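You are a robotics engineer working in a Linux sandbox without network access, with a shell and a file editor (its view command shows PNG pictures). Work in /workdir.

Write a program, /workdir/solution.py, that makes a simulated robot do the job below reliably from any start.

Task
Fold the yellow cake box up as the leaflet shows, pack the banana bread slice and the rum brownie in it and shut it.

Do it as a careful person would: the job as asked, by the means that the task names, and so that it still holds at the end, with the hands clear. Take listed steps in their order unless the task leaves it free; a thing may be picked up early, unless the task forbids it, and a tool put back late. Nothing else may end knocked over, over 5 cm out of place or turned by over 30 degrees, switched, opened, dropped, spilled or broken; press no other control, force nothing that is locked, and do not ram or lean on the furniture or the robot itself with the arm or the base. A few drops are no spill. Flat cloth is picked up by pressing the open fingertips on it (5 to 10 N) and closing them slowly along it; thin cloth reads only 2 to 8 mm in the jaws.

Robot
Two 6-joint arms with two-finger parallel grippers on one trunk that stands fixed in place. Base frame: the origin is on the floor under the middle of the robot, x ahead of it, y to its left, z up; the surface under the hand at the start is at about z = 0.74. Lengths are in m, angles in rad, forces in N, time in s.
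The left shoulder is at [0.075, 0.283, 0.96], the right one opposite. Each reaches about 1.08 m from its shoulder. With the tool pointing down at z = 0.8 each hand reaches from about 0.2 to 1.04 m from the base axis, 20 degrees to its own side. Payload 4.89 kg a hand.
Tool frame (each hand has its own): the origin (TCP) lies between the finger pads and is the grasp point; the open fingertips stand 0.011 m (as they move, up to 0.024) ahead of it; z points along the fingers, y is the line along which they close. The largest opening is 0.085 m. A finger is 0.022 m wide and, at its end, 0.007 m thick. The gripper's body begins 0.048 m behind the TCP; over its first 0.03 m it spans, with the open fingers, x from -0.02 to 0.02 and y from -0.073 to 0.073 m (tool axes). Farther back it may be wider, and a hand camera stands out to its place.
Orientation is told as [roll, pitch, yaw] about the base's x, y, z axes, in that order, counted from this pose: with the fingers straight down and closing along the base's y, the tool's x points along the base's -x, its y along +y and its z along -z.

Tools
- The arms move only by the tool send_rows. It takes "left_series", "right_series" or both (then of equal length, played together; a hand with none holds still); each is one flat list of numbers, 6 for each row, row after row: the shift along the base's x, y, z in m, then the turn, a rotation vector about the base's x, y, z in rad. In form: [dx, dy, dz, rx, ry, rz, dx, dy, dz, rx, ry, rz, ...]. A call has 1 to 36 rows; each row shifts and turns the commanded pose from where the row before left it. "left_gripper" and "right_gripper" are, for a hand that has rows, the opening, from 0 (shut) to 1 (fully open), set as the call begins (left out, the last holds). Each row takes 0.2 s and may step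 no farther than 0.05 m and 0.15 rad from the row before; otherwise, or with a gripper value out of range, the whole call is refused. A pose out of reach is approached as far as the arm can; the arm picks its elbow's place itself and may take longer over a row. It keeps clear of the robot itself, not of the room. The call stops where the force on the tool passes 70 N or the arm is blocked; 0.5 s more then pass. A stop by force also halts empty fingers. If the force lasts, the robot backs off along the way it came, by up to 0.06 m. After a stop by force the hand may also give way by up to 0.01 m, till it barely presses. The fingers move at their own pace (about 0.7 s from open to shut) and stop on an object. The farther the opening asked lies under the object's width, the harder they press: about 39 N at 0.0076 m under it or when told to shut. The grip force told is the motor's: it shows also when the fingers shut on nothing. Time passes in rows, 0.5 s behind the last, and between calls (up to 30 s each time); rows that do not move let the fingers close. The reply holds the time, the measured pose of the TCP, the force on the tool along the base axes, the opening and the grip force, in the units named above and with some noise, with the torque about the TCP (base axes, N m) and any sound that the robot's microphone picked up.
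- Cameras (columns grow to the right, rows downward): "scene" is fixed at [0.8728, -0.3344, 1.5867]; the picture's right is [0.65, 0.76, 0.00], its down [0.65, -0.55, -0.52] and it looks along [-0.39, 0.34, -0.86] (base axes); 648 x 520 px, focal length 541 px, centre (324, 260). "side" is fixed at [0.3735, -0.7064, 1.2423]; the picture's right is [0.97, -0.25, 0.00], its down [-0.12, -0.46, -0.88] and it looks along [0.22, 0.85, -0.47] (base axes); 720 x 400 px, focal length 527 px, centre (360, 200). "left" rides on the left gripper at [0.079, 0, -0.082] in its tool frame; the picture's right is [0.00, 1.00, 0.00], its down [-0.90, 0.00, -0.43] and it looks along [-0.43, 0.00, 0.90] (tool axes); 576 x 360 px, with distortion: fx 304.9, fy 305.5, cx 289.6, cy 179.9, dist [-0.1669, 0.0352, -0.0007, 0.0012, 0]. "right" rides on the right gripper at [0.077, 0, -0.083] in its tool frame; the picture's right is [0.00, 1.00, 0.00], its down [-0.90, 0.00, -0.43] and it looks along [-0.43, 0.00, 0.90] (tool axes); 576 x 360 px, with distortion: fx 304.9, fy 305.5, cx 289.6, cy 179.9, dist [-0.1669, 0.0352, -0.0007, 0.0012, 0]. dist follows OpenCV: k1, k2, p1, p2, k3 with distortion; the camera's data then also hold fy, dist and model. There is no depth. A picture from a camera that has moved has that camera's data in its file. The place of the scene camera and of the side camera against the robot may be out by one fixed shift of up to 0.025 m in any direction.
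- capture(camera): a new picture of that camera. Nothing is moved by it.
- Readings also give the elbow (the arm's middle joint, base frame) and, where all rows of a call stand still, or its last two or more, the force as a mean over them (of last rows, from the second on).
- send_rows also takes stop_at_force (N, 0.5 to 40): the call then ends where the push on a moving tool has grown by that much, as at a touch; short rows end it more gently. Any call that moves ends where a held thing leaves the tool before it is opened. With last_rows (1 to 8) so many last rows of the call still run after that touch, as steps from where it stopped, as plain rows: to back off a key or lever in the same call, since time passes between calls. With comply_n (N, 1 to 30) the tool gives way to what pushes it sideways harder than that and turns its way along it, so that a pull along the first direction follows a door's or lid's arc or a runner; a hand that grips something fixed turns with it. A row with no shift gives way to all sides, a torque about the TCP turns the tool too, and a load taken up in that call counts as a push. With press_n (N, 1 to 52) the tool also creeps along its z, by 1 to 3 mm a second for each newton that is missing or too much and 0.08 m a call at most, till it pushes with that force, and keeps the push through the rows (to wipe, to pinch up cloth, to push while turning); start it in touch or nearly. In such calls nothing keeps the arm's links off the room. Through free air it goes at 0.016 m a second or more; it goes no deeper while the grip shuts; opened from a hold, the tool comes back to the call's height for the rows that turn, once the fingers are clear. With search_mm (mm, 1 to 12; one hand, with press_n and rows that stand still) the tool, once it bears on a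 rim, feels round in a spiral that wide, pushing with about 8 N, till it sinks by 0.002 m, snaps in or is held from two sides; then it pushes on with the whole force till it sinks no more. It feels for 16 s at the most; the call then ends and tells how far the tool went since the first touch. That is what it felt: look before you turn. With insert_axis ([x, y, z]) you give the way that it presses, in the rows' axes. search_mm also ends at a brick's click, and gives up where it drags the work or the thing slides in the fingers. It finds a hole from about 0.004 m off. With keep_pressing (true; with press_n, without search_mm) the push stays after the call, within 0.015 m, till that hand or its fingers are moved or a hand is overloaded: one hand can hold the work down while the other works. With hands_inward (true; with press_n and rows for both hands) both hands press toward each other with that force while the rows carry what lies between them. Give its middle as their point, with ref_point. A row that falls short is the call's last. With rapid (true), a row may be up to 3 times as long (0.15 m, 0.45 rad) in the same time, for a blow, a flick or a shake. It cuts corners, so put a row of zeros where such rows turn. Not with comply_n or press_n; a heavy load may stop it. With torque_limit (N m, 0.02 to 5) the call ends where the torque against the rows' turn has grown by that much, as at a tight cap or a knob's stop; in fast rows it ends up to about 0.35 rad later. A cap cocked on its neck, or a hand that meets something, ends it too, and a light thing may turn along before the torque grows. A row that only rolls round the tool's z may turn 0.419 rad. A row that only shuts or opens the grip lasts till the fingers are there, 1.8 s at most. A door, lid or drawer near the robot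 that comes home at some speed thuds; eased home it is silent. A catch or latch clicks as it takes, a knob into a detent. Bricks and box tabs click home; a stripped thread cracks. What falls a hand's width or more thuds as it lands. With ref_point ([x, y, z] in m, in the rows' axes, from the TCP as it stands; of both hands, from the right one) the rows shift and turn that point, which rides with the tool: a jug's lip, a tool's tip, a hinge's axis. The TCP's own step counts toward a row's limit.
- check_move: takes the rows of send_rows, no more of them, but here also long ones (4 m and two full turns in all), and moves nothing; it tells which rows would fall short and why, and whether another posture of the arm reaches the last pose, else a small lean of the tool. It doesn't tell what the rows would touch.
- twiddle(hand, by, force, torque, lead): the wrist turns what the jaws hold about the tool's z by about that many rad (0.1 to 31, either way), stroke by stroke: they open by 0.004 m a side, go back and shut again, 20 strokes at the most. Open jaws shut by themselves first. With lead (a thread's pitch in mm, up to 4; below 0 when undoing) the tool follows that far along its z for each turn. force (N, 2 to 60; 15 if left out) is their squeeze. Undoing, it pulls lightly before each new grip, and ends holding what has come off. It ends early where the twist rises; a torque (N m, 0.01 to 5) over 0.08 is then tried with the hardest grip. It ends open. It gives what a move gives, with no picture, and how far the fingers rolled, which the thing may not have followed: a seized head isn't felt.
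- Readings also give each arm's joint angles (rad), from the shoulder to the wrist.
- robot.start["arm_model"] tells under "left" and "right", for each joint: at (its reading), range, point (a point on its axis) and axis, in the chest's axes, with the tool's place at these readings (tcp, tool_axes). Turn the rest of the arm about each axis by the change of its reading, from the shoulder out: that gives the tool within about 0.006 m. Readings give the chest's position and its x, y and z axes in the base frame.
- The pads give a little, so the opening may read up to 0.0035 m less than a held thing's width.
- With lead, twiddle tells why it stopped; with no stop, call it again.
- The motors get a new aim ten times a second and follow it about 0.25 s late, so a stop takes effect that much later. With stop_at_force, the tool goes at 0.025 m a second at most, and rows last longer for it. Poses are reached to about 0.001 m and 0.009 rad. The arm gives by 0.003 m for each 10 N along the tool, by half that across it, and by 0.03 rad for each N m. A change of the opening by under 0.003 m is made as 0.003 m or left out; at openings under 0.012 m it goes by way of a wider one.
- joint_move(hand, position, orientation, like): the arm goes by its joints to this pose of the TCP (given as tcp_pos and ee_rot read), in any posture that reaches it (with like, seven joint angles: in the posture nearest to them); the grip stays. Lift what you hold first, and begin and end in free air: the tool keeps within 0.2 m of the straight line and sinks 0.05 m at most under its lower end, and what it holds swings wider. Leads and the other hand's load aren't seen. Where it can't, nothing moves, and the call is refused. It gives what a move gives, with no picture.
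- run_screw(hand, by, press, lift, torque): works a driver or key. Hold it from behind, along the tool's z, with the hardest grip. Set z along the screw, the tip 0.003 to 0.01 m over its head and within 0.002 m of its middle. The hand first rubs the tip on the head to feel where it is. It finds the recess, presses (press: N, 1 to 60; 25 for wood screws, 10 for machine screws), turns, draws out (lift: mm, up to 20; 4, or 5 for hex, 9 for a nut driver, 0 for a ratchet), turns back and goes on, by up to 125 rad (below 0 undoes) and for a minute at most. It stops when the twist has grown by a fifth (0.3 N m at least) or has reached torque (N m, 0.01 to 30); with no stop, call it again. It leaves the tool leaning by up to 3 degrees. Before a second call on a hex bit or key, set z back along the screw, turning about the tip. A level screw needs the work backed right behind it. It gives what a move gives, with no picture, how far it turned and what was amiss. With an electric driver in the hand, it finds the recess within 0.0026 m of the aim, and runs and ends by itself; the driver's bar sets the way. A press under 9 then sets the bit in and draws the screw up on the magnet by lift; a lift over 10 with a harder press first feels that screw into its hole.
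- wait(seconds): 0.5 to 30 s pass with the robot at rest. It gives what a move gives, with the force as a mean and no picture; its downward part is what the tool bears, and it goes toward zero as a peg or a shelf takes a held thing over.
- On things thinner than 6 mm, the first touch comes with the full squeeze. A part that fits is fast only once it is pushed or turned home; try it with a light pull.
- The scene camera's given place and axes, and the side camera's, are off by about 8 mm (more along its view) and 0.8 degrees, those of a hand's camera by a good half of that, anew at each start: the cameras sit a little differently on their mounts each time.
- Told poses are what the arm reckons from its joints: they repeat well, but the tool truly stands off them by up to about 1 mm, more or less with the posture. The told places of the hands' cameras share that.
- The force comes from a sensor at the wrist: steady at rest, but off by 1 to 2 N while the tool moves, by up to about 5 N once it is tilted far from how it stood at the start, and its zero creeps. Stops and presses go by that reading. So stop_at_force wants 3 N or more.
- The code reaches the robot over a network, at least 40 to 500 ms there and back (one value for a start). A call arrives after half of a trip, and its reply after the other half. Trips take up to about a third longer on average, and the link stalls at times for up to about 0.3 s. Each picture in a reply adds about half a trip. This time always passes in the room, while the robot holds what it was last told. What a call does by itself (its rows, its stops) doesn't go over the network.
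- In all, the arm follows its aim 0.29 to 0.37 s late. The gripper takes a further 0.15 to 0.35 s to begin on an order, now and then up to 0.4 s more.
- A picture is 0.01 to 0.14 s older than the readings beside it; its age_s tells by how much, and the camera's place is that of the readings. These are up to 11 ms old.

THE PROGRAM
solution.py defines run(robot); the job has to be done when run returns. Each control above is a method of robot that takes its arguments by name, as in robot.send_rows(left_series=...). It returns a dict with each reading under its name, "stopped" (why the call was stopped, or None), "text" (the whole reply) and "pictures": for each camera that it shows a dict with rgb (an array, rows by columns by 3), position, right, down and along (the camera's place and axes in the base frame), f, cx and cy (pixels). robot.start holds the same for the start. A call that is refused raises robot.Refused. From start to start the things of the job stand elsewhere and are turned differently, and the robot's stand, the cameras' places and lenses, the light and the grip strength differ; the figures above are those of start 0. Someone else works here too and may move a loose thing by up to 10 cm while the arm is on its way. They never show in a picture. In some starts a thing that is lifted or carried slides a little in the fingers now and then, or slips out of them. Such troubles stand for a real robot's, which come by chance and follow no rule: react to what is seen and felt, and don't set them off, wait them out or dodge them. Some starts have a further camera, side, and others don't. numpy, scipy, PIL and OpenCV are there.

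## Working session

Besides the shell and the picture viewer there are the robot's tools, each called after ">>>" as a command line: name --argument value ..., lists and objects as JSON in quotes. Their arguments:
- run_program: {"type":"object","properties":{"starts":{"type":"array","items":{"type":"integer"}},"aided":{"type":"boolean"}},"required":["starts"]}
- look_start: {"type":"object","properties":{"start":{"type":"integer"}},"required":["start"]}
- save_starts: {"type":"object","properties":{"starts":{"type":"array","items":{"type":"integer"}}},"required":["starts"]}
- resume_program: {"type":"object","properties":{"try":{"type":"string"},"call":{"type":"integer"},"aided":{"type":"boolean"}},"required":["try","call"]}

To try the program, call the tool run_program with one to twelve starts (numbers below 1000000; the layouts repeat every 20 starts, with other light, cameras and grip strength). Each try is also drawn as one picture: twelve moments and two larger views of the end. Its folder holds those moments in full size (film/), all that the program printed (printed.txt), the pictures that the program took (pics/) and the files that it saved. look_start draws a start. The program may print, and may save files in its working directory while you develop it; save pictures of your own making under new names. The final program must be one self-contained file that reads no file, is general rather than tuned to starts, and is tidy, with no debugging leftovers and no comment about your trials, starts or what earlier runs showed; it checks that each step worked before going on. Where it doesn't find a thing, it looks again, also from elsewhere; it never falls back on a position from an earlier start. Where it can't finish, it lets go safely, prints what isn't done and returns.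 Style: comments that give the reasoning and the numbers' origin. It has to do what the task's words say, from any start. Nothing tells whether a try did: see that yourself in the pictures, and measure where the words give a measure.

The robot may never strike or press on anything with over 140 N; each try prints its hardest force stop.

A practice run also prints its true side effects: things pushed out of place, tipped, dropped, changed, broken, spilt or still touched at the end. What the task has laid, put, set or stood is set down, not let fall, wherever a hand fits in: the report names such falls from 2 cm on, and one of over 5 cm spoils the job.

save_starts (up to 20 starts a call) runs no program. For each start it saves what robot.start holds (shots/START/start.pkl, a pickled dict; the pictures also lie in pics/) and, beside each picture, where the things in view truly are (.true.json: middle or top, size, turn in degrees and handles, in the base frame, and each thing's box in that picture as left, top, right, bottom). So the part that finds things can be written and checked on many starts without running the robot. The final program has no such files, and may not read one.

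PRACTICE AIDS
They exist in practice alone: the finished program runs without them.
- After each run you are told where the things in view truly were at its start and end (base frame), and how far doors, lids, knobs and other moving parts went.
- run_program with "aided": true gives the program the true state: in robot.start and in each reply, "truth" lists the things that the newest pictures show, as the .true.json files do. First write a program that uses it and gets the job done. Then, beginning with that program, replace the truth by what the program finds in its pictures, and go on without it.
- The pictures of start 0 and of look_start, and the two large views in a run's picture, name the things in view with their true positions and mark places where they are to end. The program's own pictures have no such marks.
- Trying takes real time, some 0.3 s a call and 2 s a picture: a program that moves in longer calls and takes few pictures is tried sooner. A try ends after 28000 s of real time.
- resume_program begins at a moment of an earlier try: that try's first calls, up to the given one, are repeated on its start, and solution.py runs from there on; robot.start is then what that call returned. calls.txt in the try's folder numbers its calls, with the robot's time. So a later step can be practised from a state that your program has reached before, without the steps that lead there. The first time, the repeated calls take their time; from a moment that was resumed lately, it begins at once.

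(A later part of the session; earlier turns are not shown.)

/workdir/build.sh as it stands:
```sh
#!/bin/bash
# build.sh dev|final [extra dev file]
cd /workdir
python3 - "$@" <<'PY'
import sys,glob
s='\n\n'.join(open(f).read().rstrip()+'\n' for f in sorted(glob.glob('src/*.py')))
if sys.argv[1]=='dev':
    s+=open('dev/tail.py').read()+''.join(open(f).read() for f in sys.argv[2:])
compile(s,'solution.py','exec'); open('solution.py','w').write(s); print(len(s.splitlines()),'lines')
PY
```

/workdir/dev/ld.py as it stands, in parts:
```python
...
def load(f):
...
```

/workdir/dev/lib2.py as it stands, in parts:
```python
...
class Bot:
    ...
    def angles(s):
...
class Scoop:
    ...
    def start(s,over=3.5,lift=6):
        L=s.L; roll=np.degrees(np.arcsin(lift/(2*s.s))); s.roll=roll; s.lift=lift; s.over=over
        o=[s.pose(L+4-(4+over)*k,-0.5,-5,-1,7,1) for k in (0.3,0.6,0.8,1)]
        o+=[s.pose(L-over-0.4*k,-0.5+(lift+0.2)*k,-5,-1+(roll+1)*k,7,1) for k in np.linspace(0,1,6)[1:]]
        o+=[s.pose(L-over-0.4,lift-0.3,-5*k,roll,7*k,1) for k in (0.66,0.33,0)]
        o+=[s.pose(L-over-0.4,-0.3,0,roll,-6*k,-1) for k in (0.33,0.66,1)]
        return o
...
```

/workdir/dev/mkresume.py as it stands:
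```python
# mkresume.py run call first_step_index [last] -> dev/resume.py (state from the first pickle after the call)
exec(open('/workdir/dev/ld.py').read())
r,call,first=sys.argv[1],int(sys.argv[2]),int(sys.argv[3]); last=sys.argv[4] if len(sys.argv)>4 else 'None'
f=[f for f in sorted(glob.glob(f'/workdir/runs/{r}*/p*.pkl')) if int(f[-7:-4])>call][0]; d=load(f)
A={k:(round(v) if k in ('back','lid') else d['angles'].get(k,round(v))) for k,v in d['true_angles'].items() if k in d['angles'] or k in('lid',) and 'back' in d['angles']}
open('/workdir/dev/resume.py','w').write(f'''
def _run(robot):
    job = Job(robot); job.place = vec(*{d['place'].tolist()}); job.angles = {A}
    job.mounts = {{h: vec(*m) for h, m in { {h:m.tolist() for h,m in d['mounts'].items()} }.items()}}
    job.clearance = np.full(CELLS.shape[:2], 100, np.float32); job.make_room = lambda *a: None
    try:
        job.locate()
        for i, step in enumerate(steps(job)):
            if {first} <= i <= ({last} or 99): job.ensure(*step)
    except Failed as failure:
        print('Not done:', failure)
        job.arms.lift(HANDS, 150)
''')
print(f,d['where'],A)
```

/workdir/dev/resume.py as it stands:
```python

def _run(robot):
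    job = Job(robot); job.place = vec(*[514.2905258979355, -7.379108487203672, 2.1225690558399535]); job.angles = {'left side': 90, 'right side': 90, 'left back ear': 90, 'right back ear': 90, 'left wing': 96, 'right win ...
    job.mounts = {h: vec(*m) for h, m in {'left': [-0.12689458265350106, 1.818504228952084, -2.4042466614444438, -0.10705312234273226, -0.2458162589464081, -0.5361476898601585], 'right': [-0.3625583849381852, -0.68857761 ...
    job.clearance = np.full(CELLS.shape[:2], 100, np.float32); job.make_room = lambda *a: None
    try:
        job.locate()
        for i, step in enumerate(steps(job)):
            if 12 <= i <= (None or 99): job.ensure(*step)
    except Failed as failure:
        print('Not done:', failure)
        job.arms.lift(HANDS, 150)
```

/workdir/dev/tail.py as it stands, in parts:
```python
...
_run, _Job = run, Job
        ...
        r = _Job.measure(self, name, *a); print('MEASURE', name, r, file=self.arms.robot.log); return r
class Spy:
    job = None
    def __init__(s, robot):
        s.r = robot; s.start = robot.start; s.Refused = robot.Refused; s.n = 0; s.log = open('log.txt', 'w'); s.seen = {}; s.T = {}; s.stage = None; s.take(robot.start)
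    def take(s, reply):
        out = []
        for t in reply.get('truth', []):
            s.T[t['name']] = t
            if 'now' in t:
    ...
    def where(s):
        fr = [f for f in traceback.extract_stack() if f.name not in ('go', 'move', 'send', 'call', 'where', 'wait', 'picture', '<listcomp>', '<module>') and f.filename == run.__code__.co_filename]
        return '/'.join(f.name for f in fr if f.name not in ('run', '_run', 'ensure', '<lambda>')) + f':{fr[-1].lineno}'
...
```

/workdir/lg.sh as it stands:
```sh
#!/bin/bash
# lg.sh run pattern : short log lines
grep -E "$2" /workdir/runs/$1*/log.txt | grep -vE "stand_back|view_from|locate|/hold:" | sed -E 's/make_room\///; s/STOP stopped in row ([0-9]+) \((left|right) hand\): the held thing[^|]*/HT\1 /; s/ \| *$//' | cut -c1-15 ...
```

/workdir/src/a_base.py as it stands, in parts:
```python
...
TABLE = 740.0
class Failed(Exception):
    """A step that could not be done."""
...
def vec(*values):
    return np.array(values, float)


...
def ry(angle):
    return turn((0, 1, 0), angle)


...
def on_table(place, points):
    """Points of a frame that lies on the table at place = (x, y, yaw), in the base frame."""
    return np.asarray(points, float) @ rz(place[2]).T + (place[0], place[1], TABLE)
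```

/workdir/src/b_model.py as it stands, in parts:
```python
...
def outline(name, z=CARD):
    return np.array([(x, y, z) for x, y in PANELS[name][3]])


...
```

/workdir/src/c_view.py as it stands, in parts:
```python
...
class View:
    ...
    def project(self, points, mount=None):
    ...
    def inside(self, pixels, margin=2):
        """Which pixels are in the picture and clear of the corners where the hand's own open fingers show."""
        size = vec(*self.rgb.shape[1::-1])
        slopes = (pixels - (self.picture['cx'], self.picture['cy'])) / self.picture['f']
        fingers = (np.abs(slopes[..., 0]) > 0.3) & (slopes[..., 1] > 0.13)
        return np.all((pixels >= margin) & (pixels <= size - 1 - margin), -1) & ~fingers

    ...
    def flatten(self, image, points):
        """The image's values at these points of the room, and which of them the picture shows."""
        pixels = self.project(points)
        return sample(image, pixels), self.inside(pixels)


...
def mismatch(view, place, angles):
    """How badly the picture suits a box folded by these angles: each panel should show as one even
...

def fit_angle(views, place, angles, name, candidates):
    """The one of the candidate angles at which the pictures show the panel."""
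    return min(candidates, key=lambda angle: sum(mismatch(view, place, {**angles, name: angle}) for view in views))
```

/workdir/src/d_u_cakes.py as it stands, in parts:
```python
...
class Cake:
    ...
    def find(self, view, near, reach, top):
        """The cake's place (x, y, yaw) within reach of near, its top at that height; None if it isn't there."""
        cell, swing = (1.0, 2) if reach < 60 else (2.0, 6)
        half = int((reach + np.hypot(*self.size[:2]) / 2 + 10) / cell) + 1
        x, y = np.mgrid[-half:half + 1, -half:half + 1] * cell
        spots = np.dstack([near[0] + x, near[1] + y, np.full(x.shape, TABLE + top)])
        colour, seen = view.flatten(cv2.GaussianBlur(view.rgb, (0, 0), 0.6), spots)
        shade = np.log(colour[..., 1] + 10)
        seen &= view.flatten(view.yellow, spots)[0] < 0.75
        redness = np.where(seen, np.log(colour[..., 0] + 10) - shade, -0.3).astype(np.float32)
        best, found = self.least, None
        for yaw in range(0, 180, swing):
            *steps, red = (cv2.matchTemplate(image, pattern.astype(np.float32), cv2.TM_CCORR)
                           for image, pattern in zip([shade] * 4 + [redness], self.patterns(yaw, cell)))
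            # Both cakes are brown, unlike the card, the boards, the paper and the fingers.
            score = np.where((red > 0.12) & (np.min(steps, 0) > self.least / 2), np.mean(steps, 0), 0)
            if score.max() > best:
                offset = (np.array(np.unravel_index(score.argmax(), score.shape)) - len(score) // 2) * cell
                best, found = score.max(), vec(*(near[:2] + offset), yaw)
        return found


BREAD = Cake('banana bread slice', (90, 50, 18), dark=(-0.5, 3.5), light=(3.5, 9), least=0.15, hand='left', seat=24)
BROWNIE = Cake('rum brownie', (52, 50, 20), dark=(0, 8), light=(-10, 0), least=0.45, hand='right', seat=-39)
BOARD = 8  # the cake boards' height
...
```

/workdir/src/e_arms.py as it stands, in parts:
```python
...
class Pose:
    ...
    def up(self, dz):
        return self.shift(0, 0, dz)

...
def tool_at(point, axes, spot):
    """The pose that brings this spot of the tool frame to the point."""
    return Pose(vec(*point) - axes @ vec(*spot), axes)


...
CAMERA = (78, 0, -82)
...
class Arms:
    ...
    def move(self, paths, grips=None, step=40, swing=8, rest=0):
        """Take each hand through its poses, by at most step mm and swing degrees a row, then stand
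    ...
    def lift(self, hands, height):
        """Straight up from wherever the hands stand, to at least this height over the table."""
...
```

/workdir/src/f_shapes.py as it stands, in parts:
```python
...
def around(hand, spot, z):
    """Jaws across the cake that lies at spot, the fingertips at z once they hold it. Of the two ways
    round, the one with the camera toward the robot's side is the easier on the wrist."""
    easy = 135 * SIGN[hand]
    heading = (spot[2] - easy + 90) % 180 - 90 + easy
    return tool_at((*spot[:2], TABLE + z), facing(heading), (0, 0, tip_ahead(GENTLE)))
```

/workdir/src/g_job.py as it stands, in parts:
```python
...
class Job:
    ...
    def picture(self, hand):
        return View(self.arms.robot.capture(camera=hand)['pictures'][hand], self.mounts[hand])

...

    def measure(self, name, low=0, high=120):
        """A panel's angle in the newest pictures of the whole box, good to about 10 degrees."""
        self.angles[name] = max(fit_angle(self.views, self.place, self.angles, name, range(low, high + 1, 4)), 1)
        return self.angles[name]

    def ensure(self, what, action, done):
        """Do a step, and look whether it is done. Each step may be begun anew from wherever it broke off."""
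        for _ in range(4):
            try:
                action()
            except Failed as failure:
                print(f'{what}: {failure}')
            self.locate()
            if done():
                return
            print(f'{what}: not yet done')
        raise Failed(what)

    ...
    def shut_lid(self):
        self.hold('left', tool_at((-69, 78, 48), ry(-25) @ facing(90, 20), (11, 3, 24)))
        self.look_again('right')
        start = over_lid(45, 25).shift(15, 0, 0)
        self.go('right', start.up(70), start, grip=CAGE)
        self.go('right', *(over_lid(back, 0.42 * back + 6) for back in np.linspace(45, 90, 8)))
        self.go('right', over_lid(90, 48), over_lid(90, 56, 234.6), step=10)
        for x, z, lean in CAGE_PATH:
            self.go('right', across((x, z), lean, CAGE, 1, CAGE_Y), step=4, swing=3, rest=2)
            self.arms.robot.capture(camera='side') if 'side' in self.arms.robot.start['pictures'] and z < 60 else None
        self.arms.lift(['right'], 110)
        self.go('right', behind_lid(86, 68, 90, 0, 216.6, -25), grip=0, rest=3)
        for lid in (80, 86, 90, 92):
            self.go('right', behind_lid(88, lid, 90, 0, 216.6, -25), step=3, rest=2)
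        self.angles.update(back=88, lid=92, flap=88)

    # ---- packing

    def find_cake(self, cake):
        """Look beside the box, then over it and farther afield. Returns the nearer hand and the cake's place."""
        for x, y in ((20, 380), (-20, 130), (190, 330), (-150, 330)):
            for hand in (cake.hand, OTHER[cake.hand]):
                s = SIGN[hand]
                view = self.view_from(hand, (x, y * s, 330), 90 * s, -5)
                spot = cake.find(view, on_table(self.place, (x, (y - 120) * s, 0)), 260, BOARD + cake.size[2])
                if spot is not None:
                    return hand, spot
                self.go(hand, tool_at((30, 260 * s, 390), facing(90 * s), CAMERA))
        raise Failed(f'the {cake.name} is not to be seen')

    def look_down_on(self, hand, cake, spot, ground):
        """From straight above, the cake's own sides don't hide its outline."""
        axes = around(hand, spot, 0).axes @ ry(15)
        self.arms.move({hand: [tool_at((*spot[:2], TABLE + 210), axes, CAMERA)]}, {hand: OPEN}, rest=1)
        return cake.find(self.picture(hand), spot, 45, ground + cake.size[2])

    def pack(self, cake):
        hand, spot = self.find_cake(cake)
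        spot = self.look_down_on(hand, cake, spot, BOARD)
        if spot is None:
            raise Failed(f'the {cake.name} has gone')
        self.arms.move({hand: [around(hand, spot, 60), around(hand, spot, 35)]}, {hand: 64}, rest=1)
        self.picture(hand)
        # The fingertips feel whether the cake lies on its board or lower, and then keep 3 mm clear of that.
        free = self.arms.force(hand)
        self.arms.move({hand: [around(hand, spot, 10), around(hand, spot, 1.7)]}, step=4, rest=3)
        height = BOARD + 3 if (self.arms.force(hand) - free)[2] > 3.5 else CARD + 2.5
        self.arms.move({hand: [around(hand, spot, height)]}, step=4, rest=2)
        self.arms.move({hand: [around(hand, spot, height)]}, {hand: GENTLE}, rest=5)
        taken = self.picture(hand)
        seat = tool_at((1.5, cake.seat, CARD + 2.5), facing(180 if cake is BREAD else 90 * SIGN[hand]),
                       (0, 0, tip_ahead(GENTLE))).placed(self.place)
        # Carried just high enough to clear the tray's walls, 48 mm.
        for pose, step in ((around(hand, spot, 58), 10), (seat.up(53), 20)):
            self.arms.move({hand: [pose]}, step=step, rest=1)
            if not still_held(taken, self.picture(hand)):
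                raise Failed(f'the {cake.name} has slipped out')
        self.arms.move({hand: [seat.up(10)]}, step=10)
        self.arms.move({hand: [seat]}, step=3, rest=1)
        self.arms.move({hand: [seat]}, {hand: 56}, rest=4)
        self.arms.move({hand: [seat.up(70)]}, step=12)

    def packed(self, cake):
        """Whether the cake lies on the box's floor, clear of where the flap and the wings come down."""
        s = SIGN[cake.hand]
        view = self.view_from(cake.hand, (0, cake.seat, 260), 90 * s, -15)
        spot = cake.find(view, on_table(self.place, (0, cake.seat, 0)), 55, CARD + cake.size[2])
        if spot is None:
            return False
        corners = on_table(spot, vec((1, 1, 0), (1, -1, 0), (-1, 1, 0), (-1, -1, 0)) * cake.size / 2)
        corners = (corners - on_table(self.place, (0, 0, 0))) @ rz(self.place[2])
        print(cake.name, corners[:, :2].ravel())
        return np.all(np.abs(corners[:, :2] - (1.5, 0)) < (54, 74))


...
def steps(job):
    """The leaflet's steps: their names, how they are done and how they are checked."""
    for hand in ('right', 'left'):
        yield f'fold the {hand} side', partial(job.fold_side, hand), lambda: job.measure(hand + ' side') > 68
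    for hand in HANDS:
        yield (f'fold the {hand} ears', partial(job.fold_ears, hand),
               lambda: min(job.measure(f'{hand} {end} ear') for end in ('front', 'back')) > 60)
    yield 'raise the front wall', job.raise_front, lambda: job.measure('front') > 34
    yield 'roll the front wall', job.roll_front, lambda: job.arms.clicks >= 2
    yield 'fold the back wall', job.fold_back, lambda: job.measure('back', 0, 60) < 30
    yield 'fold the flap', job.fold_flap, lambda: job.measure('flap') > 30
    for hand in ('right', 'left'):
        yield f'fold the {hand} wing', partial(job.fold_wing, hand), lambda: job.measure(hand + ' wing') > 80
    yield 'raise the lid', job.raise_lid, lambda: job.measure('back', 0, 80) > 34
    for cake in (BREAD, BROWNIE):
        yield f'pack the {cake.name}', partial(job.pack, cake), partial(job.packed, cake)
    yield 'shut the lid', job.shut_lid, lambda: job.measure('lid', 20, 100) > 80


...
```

View /workdir/v.png

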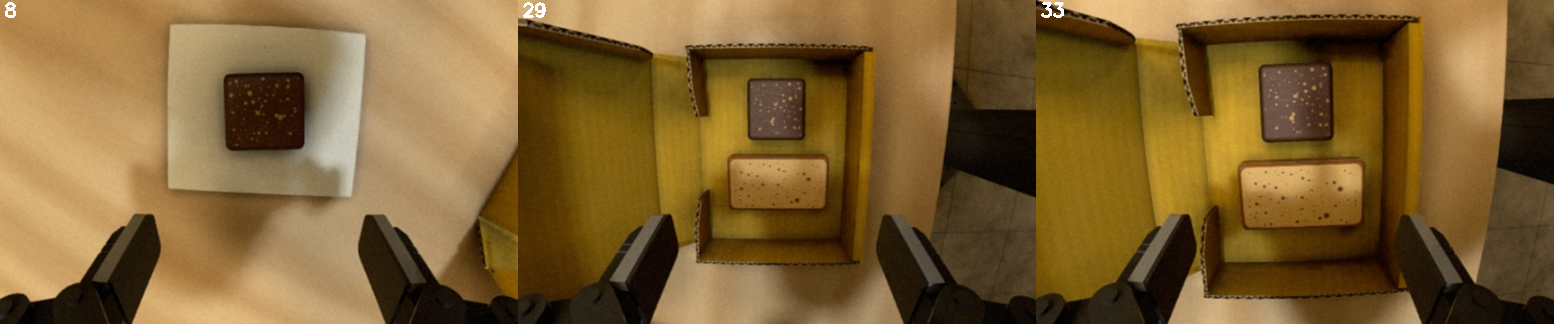

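```bash
cd /workdir; python3 - <<'E'
s=open('src/d_u_cakes.py').read()
s=s.replace("""        seen &= view.flatten(view.yellow, spots)[0] < 0.75
        redness = np.where(seen, np.log(colour[..., 0] + 10) - shade, -0.3).astype(np.float32)
""","""        card = view.flatten(view.yellow, spots)[0] > 0.8
        redness = np.where(seen & ~card, np.log(colour[..., 0] + 10) - shade, -0.3).astype(np.float32)
        if self.light[0] < 0:
            shade[card] += 0.6  # a sheen can make the brownie as light as shaded card
""")
open('src/d_u_cakes.py','w').write(s)
E
cat dev/t_cake.py; cat > dev/t_cake2.py <<'E'
exec(open('/workdir/dev/ld.py').read())
src=open('/workdir/src/d_u_cakes.py').read().replace("        return found\n","        return found, best\n"); exec(src)
for r in sys.argv[1:]:
  for f in sorted(glob.glob(f'runs/{r}*/p*.pkl')):
    d=load(f)
    if not re.search('packed|look_down|find_cake',d['where']): continue
    for c in (BREAD,BROWNIE):
        t=[t for t in d['truth'] if t['name']==c.name]
        if not t: continue
        p=vec(*t[0]['centre'])*1000
        if not d['view'].inside(d['view'].project(p[None]),30)[0]: continue
        s,b=c.find(d['view'],p,260 if 'find_c' in d['where'] else 55,p[2]-740+c.size[2]/2)
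        print(f[5:8],f[-7:-4],d['where'][:16],c.name[:6],None if s is None else (s[:2]-p[:2]),round(b,2))
E
python3 dev/t_cake2.py 053 054 | awk 'NR<=6 || /^054/' | head -24
```

```text
import sys,pickle,time,glob
exec(''.join(open(f).read() for f in sorted(glob.glob('/workdir/src/[a-d]*.py'))).replace("        return found\n","        self.best=best\n        return found\n"))
np.set_printoptions(precision=1,suppress=True,linewidth=170)
L=pickle.load(open('dev/layouts.pkl','rb'))
def test(k,f,reach):
    v=View(pickle.load(open(f,'rb')),np.zeros(6)); o=f[5:]
    for c in (BREAD,BROWNIE):
        t=L[k][c.name]; p=vec(*t['centre'])*1000; vis=v.inside(v.project(p),25)
        r=c.find(v,p+(7,-5,0) if reach<60 else vec(520,np.sign(p[1])*200),reach,8+c.size[2])
        o+=f"  {c.name[:3]} {'vis' if vis else '---'} "+('None' if r is None else f"{r[:2]-p[:2]} {(r[2]-t['yaw']+90)%180-90:.0f} s={c.best:.2f}")
    print(o)
t=time.time()
for k in (1,13,16,18):
    for n in ('sv_left','sv_right','cal_left1'): test(k,f'runs/046_start{k}/{n}.pkl',300)
print(time.time()-t)
for h in HANDS: test(7,f'runs/047_start7/above_{h}.pkl',20)
053 019 pack/find_cake/v banana [-2. -2.] 0.47
053 021 pack/look_down_o banana [-2. -3.] 0.49
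053 041 packed/view_from rum br [-5.  9.] 0.65
053 043 pack/find_cake/v banana [-34. -26.] 0.49
053 046 pack/find_cake/v rum br [-2. -4.] 0.9
053 049 pack/find_cake/v banana [-2.  0.] 0.6
054 006 pack/find_cake/v rum br [-2. -4.] 0.9
054 008 pack/look_down_o rum br [-1. -2.] 1.22
054 029 packed/view_from banana [-1. -2.] 0.53
054 029 packed/view_from rum br [ 0. -2.] 0.63
054 031 pack/find_cake/v rum br [0. 6.] 0.65
054 033 pack/look_down_o banana [-1. -2.] 0.59
054 033 pack/look_down_o rum br None 0.45
054 039 packed/view_from banana [-1. -2.] 0.53
054 039 packed/view_from rum br [ 0. -2.] 0.59
054 043 pack/look_down_o banana [-1. -2.] 0.58
054 043 pack/look_down_o rum br [ 2. -2.] 0.57
054 049 packed/view_from banana [-1. -1.] 0.54
054 049 packed/view_from rum br [ 0. -2.] 0.6
054 051 pack/find_cake/v rum br [-2.  6.] 0.62
054 053 pack/look_down_o banana [-1. -2.] 0.57
054 053 pack/look_down_o rum br [ 2. -2.] 0.57
054 059 packed/view_from banana [-1. -2.] 0.51
054 059 packed/view_from rum br [ 0. -2.] 0.63
```

```bash
cd /workdir; python3 - <<'E'
s=open('src/d_u_cakes.py').read()
s=s.replace("""        card = view.flatten(view.yellow, spots)[0] > 0.8
        redness = np.where(seen & ~card, np.log(colour[..., 0] + 10) - shade, -0.3).astype(np.float32)
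        if self.light[0] < 0:
            shade[card] += 0.6  # a sheen can make the brownie as light as shaded card
""","""        yellow = view.flatten(view.yellow, spots)[0]
        redness = np.where(seen & (yellow < 0.75), np.log(colour[..., 0] + 10) - shade, -0.3).astype(np.float32)
        if self.light[0] < 0:
            # A white sheen can make the brownie as light as shaded card, so blue counts against it and yellow for the card.
            shade = np.log(np.maximum(colour[..., 1] - 0.4 * colour[..., 2], 0) + 10) + np.clip(yellow - 0.6, 0, 0.3)
""")
open('src/d_u_cakes.py','w').write(s)
E
python3 dev/t_cake2.py 054 | grep rum | cut -c1-60 | tr '\n' ';'; echo; python3 dev/t_cake.py | cut -c1-120
```

```text
054 006 pack/find_cake/v rum br [-2. -4.] 0.78;054 008 pack/look_down_o rum br [-1. -2.] 1.01;054 029 packed/view_from rum br [ 0. -2.] 0.72;054 031 pack/find_cake/v rum br [-2.  6.] 0.63;054 033 pack/look_down_o rum br [ 1. -2.] 0.62;054 039 packed/view_from rum br [ 0. -2.] 0.71;054 043 pack/look_down_o rum br [ 0. -2.] 0.72;054 049 packed/view_from rum br [ 0. -2.] 0.71;054 051 pack/find_cake/v rum br [-2.  4.] 0.62;054 053 pack/look_down_o rum br [ 0. -2.] 0.72;054 059 packed/view_from rum br [ 0. -2.] 0.72;
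046_start1/sv_left.pkl  ban vis [ 3. -2.] 1 s=0.44  rum --- [ 0. 16.] -12 s=0.56
046_start1/sv_right.pkl  ban vis [-5. -2.] 1 s=0.33  rum --- None
046_start1/cal_left1.pkl  ban vis None  rum vis [-6. 18.] 0 s=0.88
046_start13/sv_left.pkl  ban vis [2. 0.] 2 s=0.40  rum --- None
046_start13/sv_right.pkl  ban vis [-2. -4.] 2 s=0.29  rum vis [-5.  7.] 83 s=0.57
046_start13/cal_left1.pkl  ban --- None  rum --- None
046_start16/sv_left.pkl  ban vis [1. 2.] -3 s=0.39  rum vis [-2.  1.] -89 s=0.54
046_start16/sv_right.pkl  ban vis [ 5. 12.] -3 s=0.23  rum vis [2. 5.] 1 s=0.79
046_start16/cal_left1.pkl  ban vis [-1.  6.] -3 s=0.37  rum vis [-4. -1.] -89 s=0.63
046_start18/sv_left.pkl  ban --- [-412.  -49.] 48 s=0.18  rum --- [-13.  21.] 10 s=0.57
046_start18/sv_right.pkl  ban --- [-360.   -3.] -72 s=0.39  rum --- None
046_start18/cal_left1.pkl  ban --- None  rum --- None
4.493898391723633
047_start7/above_left.pkl  ban vis [-4. -4.] 0 s=0.52  rum --- None
047_start7/above_right.pkl  ban --- None  rum vis [-5.  4.] -1 s=1.00
```

```bash
cd /workdir; python3 - <<'E'
s=open('src/g_job.py').read()
s=s.replace("""                spot = cake.find(view, on_table(self.place, (x, (y - 120) * s, 0)), 260, BOARD + cake.size[2])
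                if spot is not None:
                    return hand, spot
""","""                spot = cake.find(view, on_table(self.place, (x, (y - 120) * s, 0)), 260, BOARD + cake.size[2])
                if spot is not None and 280 < spot[0] < 820 and spot[1] * s > -150:
                    # From straight above, the cake's own sides don't hide its outline.
                    above = tool_at((*spot[:2], TABLE + 210), around(hand, spot, 0).axes @ ry(15), CAMERA)
                    self.arms.move({hand: [above.up(90), above]}, rest=1)
                    spot = cake.find(self.picture(hand), spot, 45, BOARD + cake.size[2])
                    if spot is not None:
                        return hand, spot
                    self.arms.lift([hand], 200)
""")
a=s.index("    def look_down_on"); b=s.index("    def pack(")
s=s[:a]+s[b:]
s=s.replace("""        spot = self.look_down_on(hand, cake, spot, BOARD)
        if spot is None:
            raise Failed(f'the {cake.name} has gone')
""","")
open('src/g_job.py','w').write(s)
E
grep -E "^\[2[0-7]\]" runs/054*/log.txt | cut -c1-60; python3 dev/mkresume.py 054 24 13; ./build.sh dev dev/resume.py
```

```text
[20] pack:1068 r(1 -39 16.6) F(0 0 1) w48/1 | box=[ 1.  3. -
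[21] pack:1069 r(2 -39 5.1) F(1 -1 0) w48/1 | box=[ 1.  3. -
[22] pack:1070 r(2 -39 7.8) F(1 -1 1) w56/0 | box=[ 1.  3. -
[23] pack:1071 r(1 -39 77.6) F(0 -1 0) w56/0 | box=[ 1.  3. 
[24] locate/stand_back/lift:574 l(29 184 311.7) F(-1 1 0) w8
[25] locate/stand_back:743 l(30 182 296.2) F(-0 1 0) w85/0 r
[26] locate:755 CAP left place=[514.7  -9.7   2.1] | box=[ 1
[27] locate:755 CAP right place=[514.7  -9.7   2.1] | box=[ 
/workdir/runs/054_start7/p026.pkl locate:755 {'rim': 90, 'left side': 90, 'inner': 90, 'left back ear': 90, 'front': 90, 'back': 47, 'left wing': 96, 'lid': 25, 'right back ear': 90, 'right side': 90, 'right wing': 96, 'flap': 49, 'right front ear': 90}
1184 lines
```

>>> resume_program --try "054_start7" --call 273 --aided true

```text
start 7: the program ran to its end; ended at 704 s after 31 calls; force stops 0; side effects: none; picture: runs/055_start7/film.png
truly, at the start (base frame, m): yellow cake box middle [0.56, -0.007, 0.741], turned -87.0 degrees; banana bread slice middle [0.641, 0.279, 0.757], turned -108.0 degrees; yellow cake box inside top [0.562, -0.006, 0.743], turned -87.0 degrees; rum brownie middle [0.61, -0.298, 0.758], turned 121.0 degrees; white cake board middle [0.61, -0.298, 0.744], turned 117.0 degrees; yellow cake box right back ear middle [0.659, -0.111, 0.741], turned to 0.0 degrees (shut 90.0, open 0.0); yellow cake box right side middle [0.566, -0.116, 0.741], turned to 0.0 degrees (shut 90.0, open 0.0); yellow cake box right lid wing middle [0.751, -0.096, 0.741], turned to 0.0 degrees (shut 90.0, open 0.0); yellow cake box right front ear middle [0.469, -0.12, 0.741], turned to -0.0 degrees (shut 90.0, open 0.0); yellow cake box left side middle [0.555, 0.102, 0.741], turned to 0.0 degrees (shut 90.0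, open 0.0); yellow cake box left front ear middle [0.458, 0.098, 0.741], turned to -0.0 degrees (shut 90.0, open 0.0); yellow cake box left back ear middle [0.649, 0.107, 0.741], turned to 0.0 degrees (shut 90.0, open 0.0); green cake board middle [0.641, 0.279, 0.744], turned -104.0 degrees; yellow cake box back wall middle [0.655, -0.002, 0.741], turned to -0.0 degrees (shut 90.0, open 0.0); yellow cake box front wall middle [0.466, -0.011, 0.741], turned to -0.0 degrees (shut 90.0, open 0.0); yellow cake box lid middle [0.743, 0.002, 0.741], turned to 0.0 degrees (shut 90.0, open 0.0)
truly, at the end (base frame, m): yellow cake box middle [0.517, -0.007, 0.741], turned -88.0 degrees; banana bread slice middle [0.514, 0.017, 0.752], turned 2.0 degrees; yellow cake box inside top [0.518, -0.007, 0.743], turned -88.0 degrees; yellow cake box left lid wing middle [0.518, 0.073, 0.77], turned to 96.5 degrees (shut 90.0, open 0.0); yellow cake box right lid wing middle [0.524, -0.087, 0.77], turned to 96.0 degrees (shut 90.0, open 0.0); yellow cake box left side middle [0.513, 0.08, 0.764], turned to 89.3 degrees (shut 90.0, open 0.0); yellow cake box right side middle [0.52, -0.094, 0.764], turned to 89.3 degrees (shut 90.0, open 0.0); yellow cake box left back ear middle [0.583, 0.057, 0.764], turned to 89.3 degrees (shut 90.0, open 0.0); yellow cake box right back ear middle [0.587, -0.066, 0.764], turned to 89.3 degrees (shut 90.0, open 0.0); yellow cake box lid middle [0.524, -0.007, 0.787], turned to 92.4 degrees (shut 90.0, open 0.0); white cake board middle [0.615, -0.295, 0.744], turned 118.0 degrees; yellow cake box wall top middle [0.448, -0.009, 0.787], turned to 89.5 degrees (shut 90.0, open 0.0); green cake board middle [0.641, 0.279, 0.744], turned -104.0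 degrees; yellow cake box back wall middle [0.589, -0.004, 0.764], turned to 87.2 degrees (shut 90.0, open 0.0); yellow cake box lid flap middle [0.456, -0.009, 0.769], turned to 87.0 degrees (shut 90.0, open 0.0); yellow cake box inner wall middle [0.452, -0.009, 0.764], turned to 89.6 degrees (shut 90.0, open 0.0)
truly, parts that move: yellow cake box right back ear turns from 90 (shut) to 0 (open) degrees: 0 at the start, 0 to 94.7 on the way, 89.3 at the end; yellow cake box right side turns from 90 (shut) to 0 (open) degrees: 0 at the start, 0 to 89.3 on the way, 89.3 at the end; yellow cake box right lid wing turns from 90 (shut) to 0 (open) degrees: 0 at the start, 0 to 97.1 on the way, 96 at the end; yellow cake box right front ear turns from 90 (shut) to 0 (open) degrees: -0 at the start, -0 to -0 on the way, -0 at the end; yellow cake box left side turns from 90 (shut) to 0 (open) degrees: 0 at the start, 0 to 89.3 on the way, 89.3 at the end; yellow cake box left front ear turns from 90 (shut) to 0 (open) degrees: -0 at the start, -0 to -0 on the way, -0 at the end; yellow cake box left back ear turns from 90 (shut) to 0 (open) degrees: 0 at the start, 0 to 93.4 on the way, 89.3 at the end; yellow cake box back wall turns from 90 (shut) to 0 (open) degrees: -0 at the start, -0 to 90.7 on the way, 87.2 at the end
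31 calls BW=87 FW=90 IW=90 LBE=89 LF=87 LLW=97 LS=89 Ld=92 RBE=89 RLW=96 RS=89 WT=90
```

```bash
cd /workdir; ./lg.sh 055 "shut_lid|MEAS" | grep -v CAP; ls runs/055*/pics | head -30
```

```text
[7] shut_lid/hold/press:567 l(-72 68 50.0) F(-2 0 22) w0/23 | box=[1. 3. 0.],-0,0
[10] shut_lid:1018 r(136 -22 151.3) F(-1 -0 2) w56/0 | FW=90
[11] shut_lid:1019 r(-38 -22 139.0) F(1 -1 2) w56/0 | BW=91 Ld=42
[12] shut_lid:1020 r(-53 -22 119.4) F(0 -1 2) w56/1 | Ld=54
[13] shut_lid:1022 r(-45 -22 108.5) F(0 -0 2) w56/0 | Ld=56
[14] shut_lid:1022 r(-41 -22 98.9) F(-0 0 3) w56/1 | BW=89 LF=60 Ld=60
[15] shut_lid:1022 r(-38 -22 85.7) F(-1 -1 2) w57/1 | BW=84 LBE=91 LF=71 Ld=70 RBE=91
[16] shut_lid:1022 r(-31 -21 73.5) F(-2 0 3) w57/2 | LBE=89 LF=90 Ld=74 RBE=89
[17] shut_lid:1022 r(-31 -21 66.0) F(-2 2 3) w58/3 | BW=85 LF=94 Ld=77
[18] shut_lid:1022 r(-31 -22 62.1) F(-1 1 2) w57/1 | LF=92 Ld=81 RLW=96
[19] shut_lid:1022 r(-31 -22 60.9) F(-0 1 3) w57/1 | FW=90
[20] shut_lid:1022 r(-32 -22 58.5) F(-0 -0 4) w57/0 | BW=86 LLW=97 Ld=84
[21] shut_lid:1022 r(-39 -22 59.0) F(2 -0 2) w57/1
[22] shut_lid/lift:577 r(-38 -22 89.9) F(1 -1 1) w57/0
[23] shut_lid:1025 r(-3 -25 91.4) F(1 -0 1) w0/25
[24] shut_lid:1027 r(-13 -26 69.0) F(1 -0 2) w0/26 | LF=91
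[25] shut_lid:1027 r(-15 -25 58.8) F(-0 -0 3) w0/23 | Ld=87
[26] shut_lid:1027 r(-15 -24 51.0) F(1 -0 3) w0/23 | LF=88 Ld=91
[27] shut_lid:1027 r(-16 -25 48.1) F(0 -0 1) w0/23 | BW=87 LF=87 Ld=92
MEASURE lid 92
323_left.json
323_left.png
324_right.json
324_right.png
329_right.json
329_right.png
351_left.json
351_left.png
352_right.json
352_right.png
```

View /workdir/runs/055_start7/film.png

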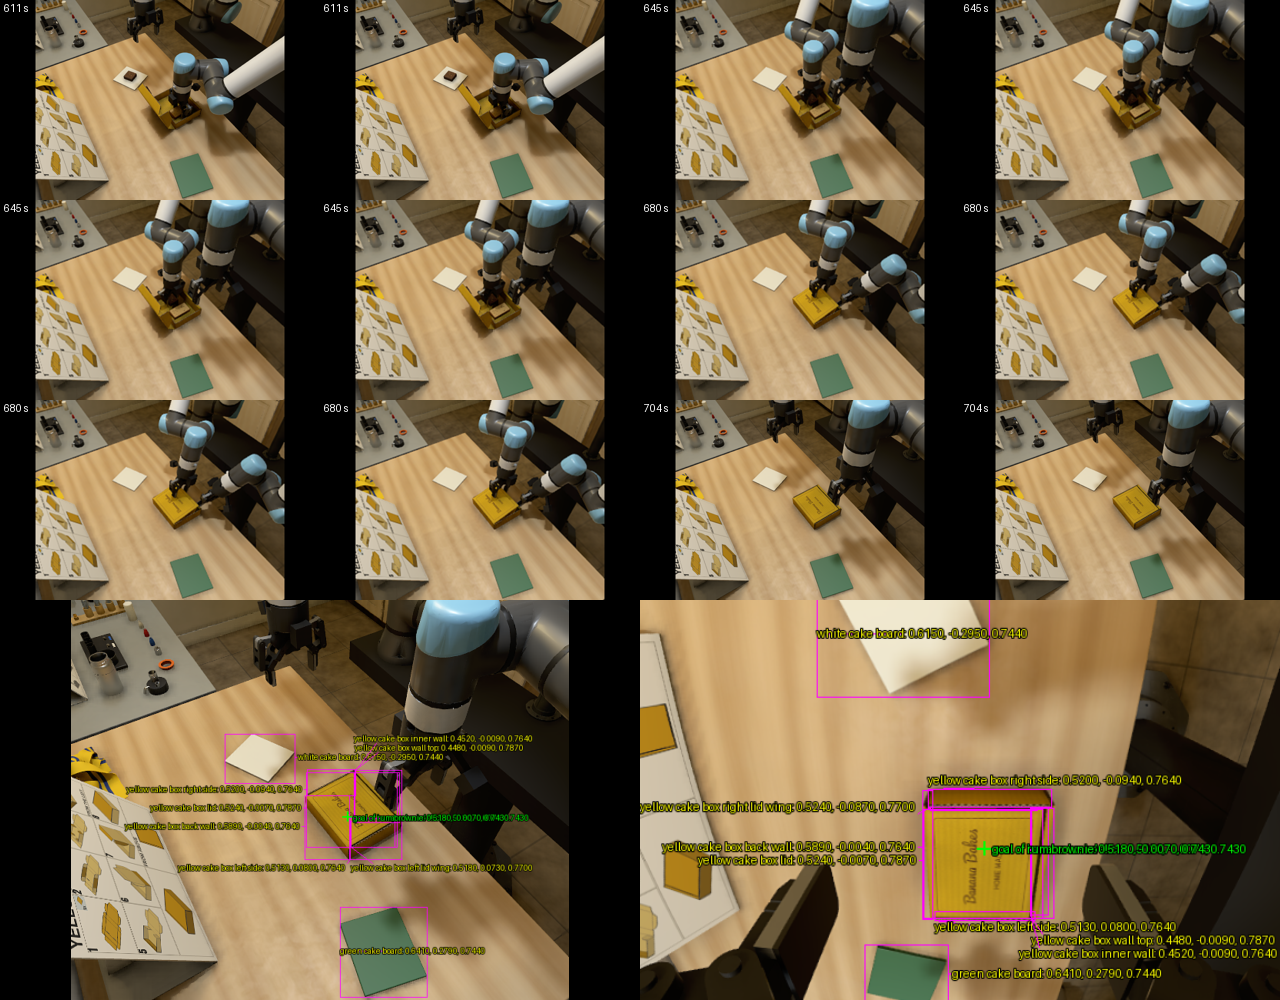

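```bash
cd /workdir; python3 - <<'E'
s=open('src/c_view.py').read()
s=s[:s.index('def fit_angle')].rstrip()+'\n'
open('src/c_view.py','w').write(s)
s=open('src/g_job.py').read()
a=s.index("    def measure("); b=s.index("    def ensure(")
s=s[:a]+'''    def recognise(self, states):
        """Take on the one of these sets of angles that suits the newest pictures of the whole box."""
        self.angles.update(min(states, key=lambda state: sum(
            mismatch(view, self.place, {**self.angles, **state}) for view in self.views)))

    def measure(self, name, most=120):
        """A panel's angle, good to about 10 degrees."""
        self.recognise([{name: angle} for angle in range(1, most, 4)])
        return self.angles[name]

'''+s[b:]
s=s.replace("""            self.arms.robot.capture(camera='side') if 'side' in self.arms.robot.start['pictures'] and z < 60 else None
""","")
s=s.replace("""        self.angles.update(back=88, lid=92, flap=88)
""","""        self.angles.update(back=88, lid=92, flap=88)

    def is_shut(self):
        \"\"\"The lid either springs back, or it stays where its flap holds it.\"\"\"
        self.recognise([dict(back=back, lid=lid, flap=50) for back in range(40, 90, 8) for lid in range(20, 80, 10)]
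                       + [dict(back=87, lid=lid, flap=88) for lid in range(72, 94, 3)])
        return self.angles['lid'] > 88
""")
s=s.replace("job.measure('back', 0, 60)","job.measure('back', 60)").replace("job.measure('back', 0, 80)","job.measure('back', 80)").replace("lambda: job.measure('lid', 20, 100) > 80","job.is_shut")
s=s.replace("        print(cake.name, corners[:, :2].ravel())\n","")
open('src/g_job.py','w').write(s)
s=open('dev/tail.py').read()
a=s.index("    def measure("); b=s.index("class Spy")
s=s[:a]+"""    def recognise(self, states):
        _Job.recognise(self, states); print('MEASURE', {k: self.angles[k] for k in states[0]}, file=self.arms.robot.log)
"""+s[b:]
open('dev/tail.py','w').write(s)
E
./build.sh dev
```

```text
1176 lines
```

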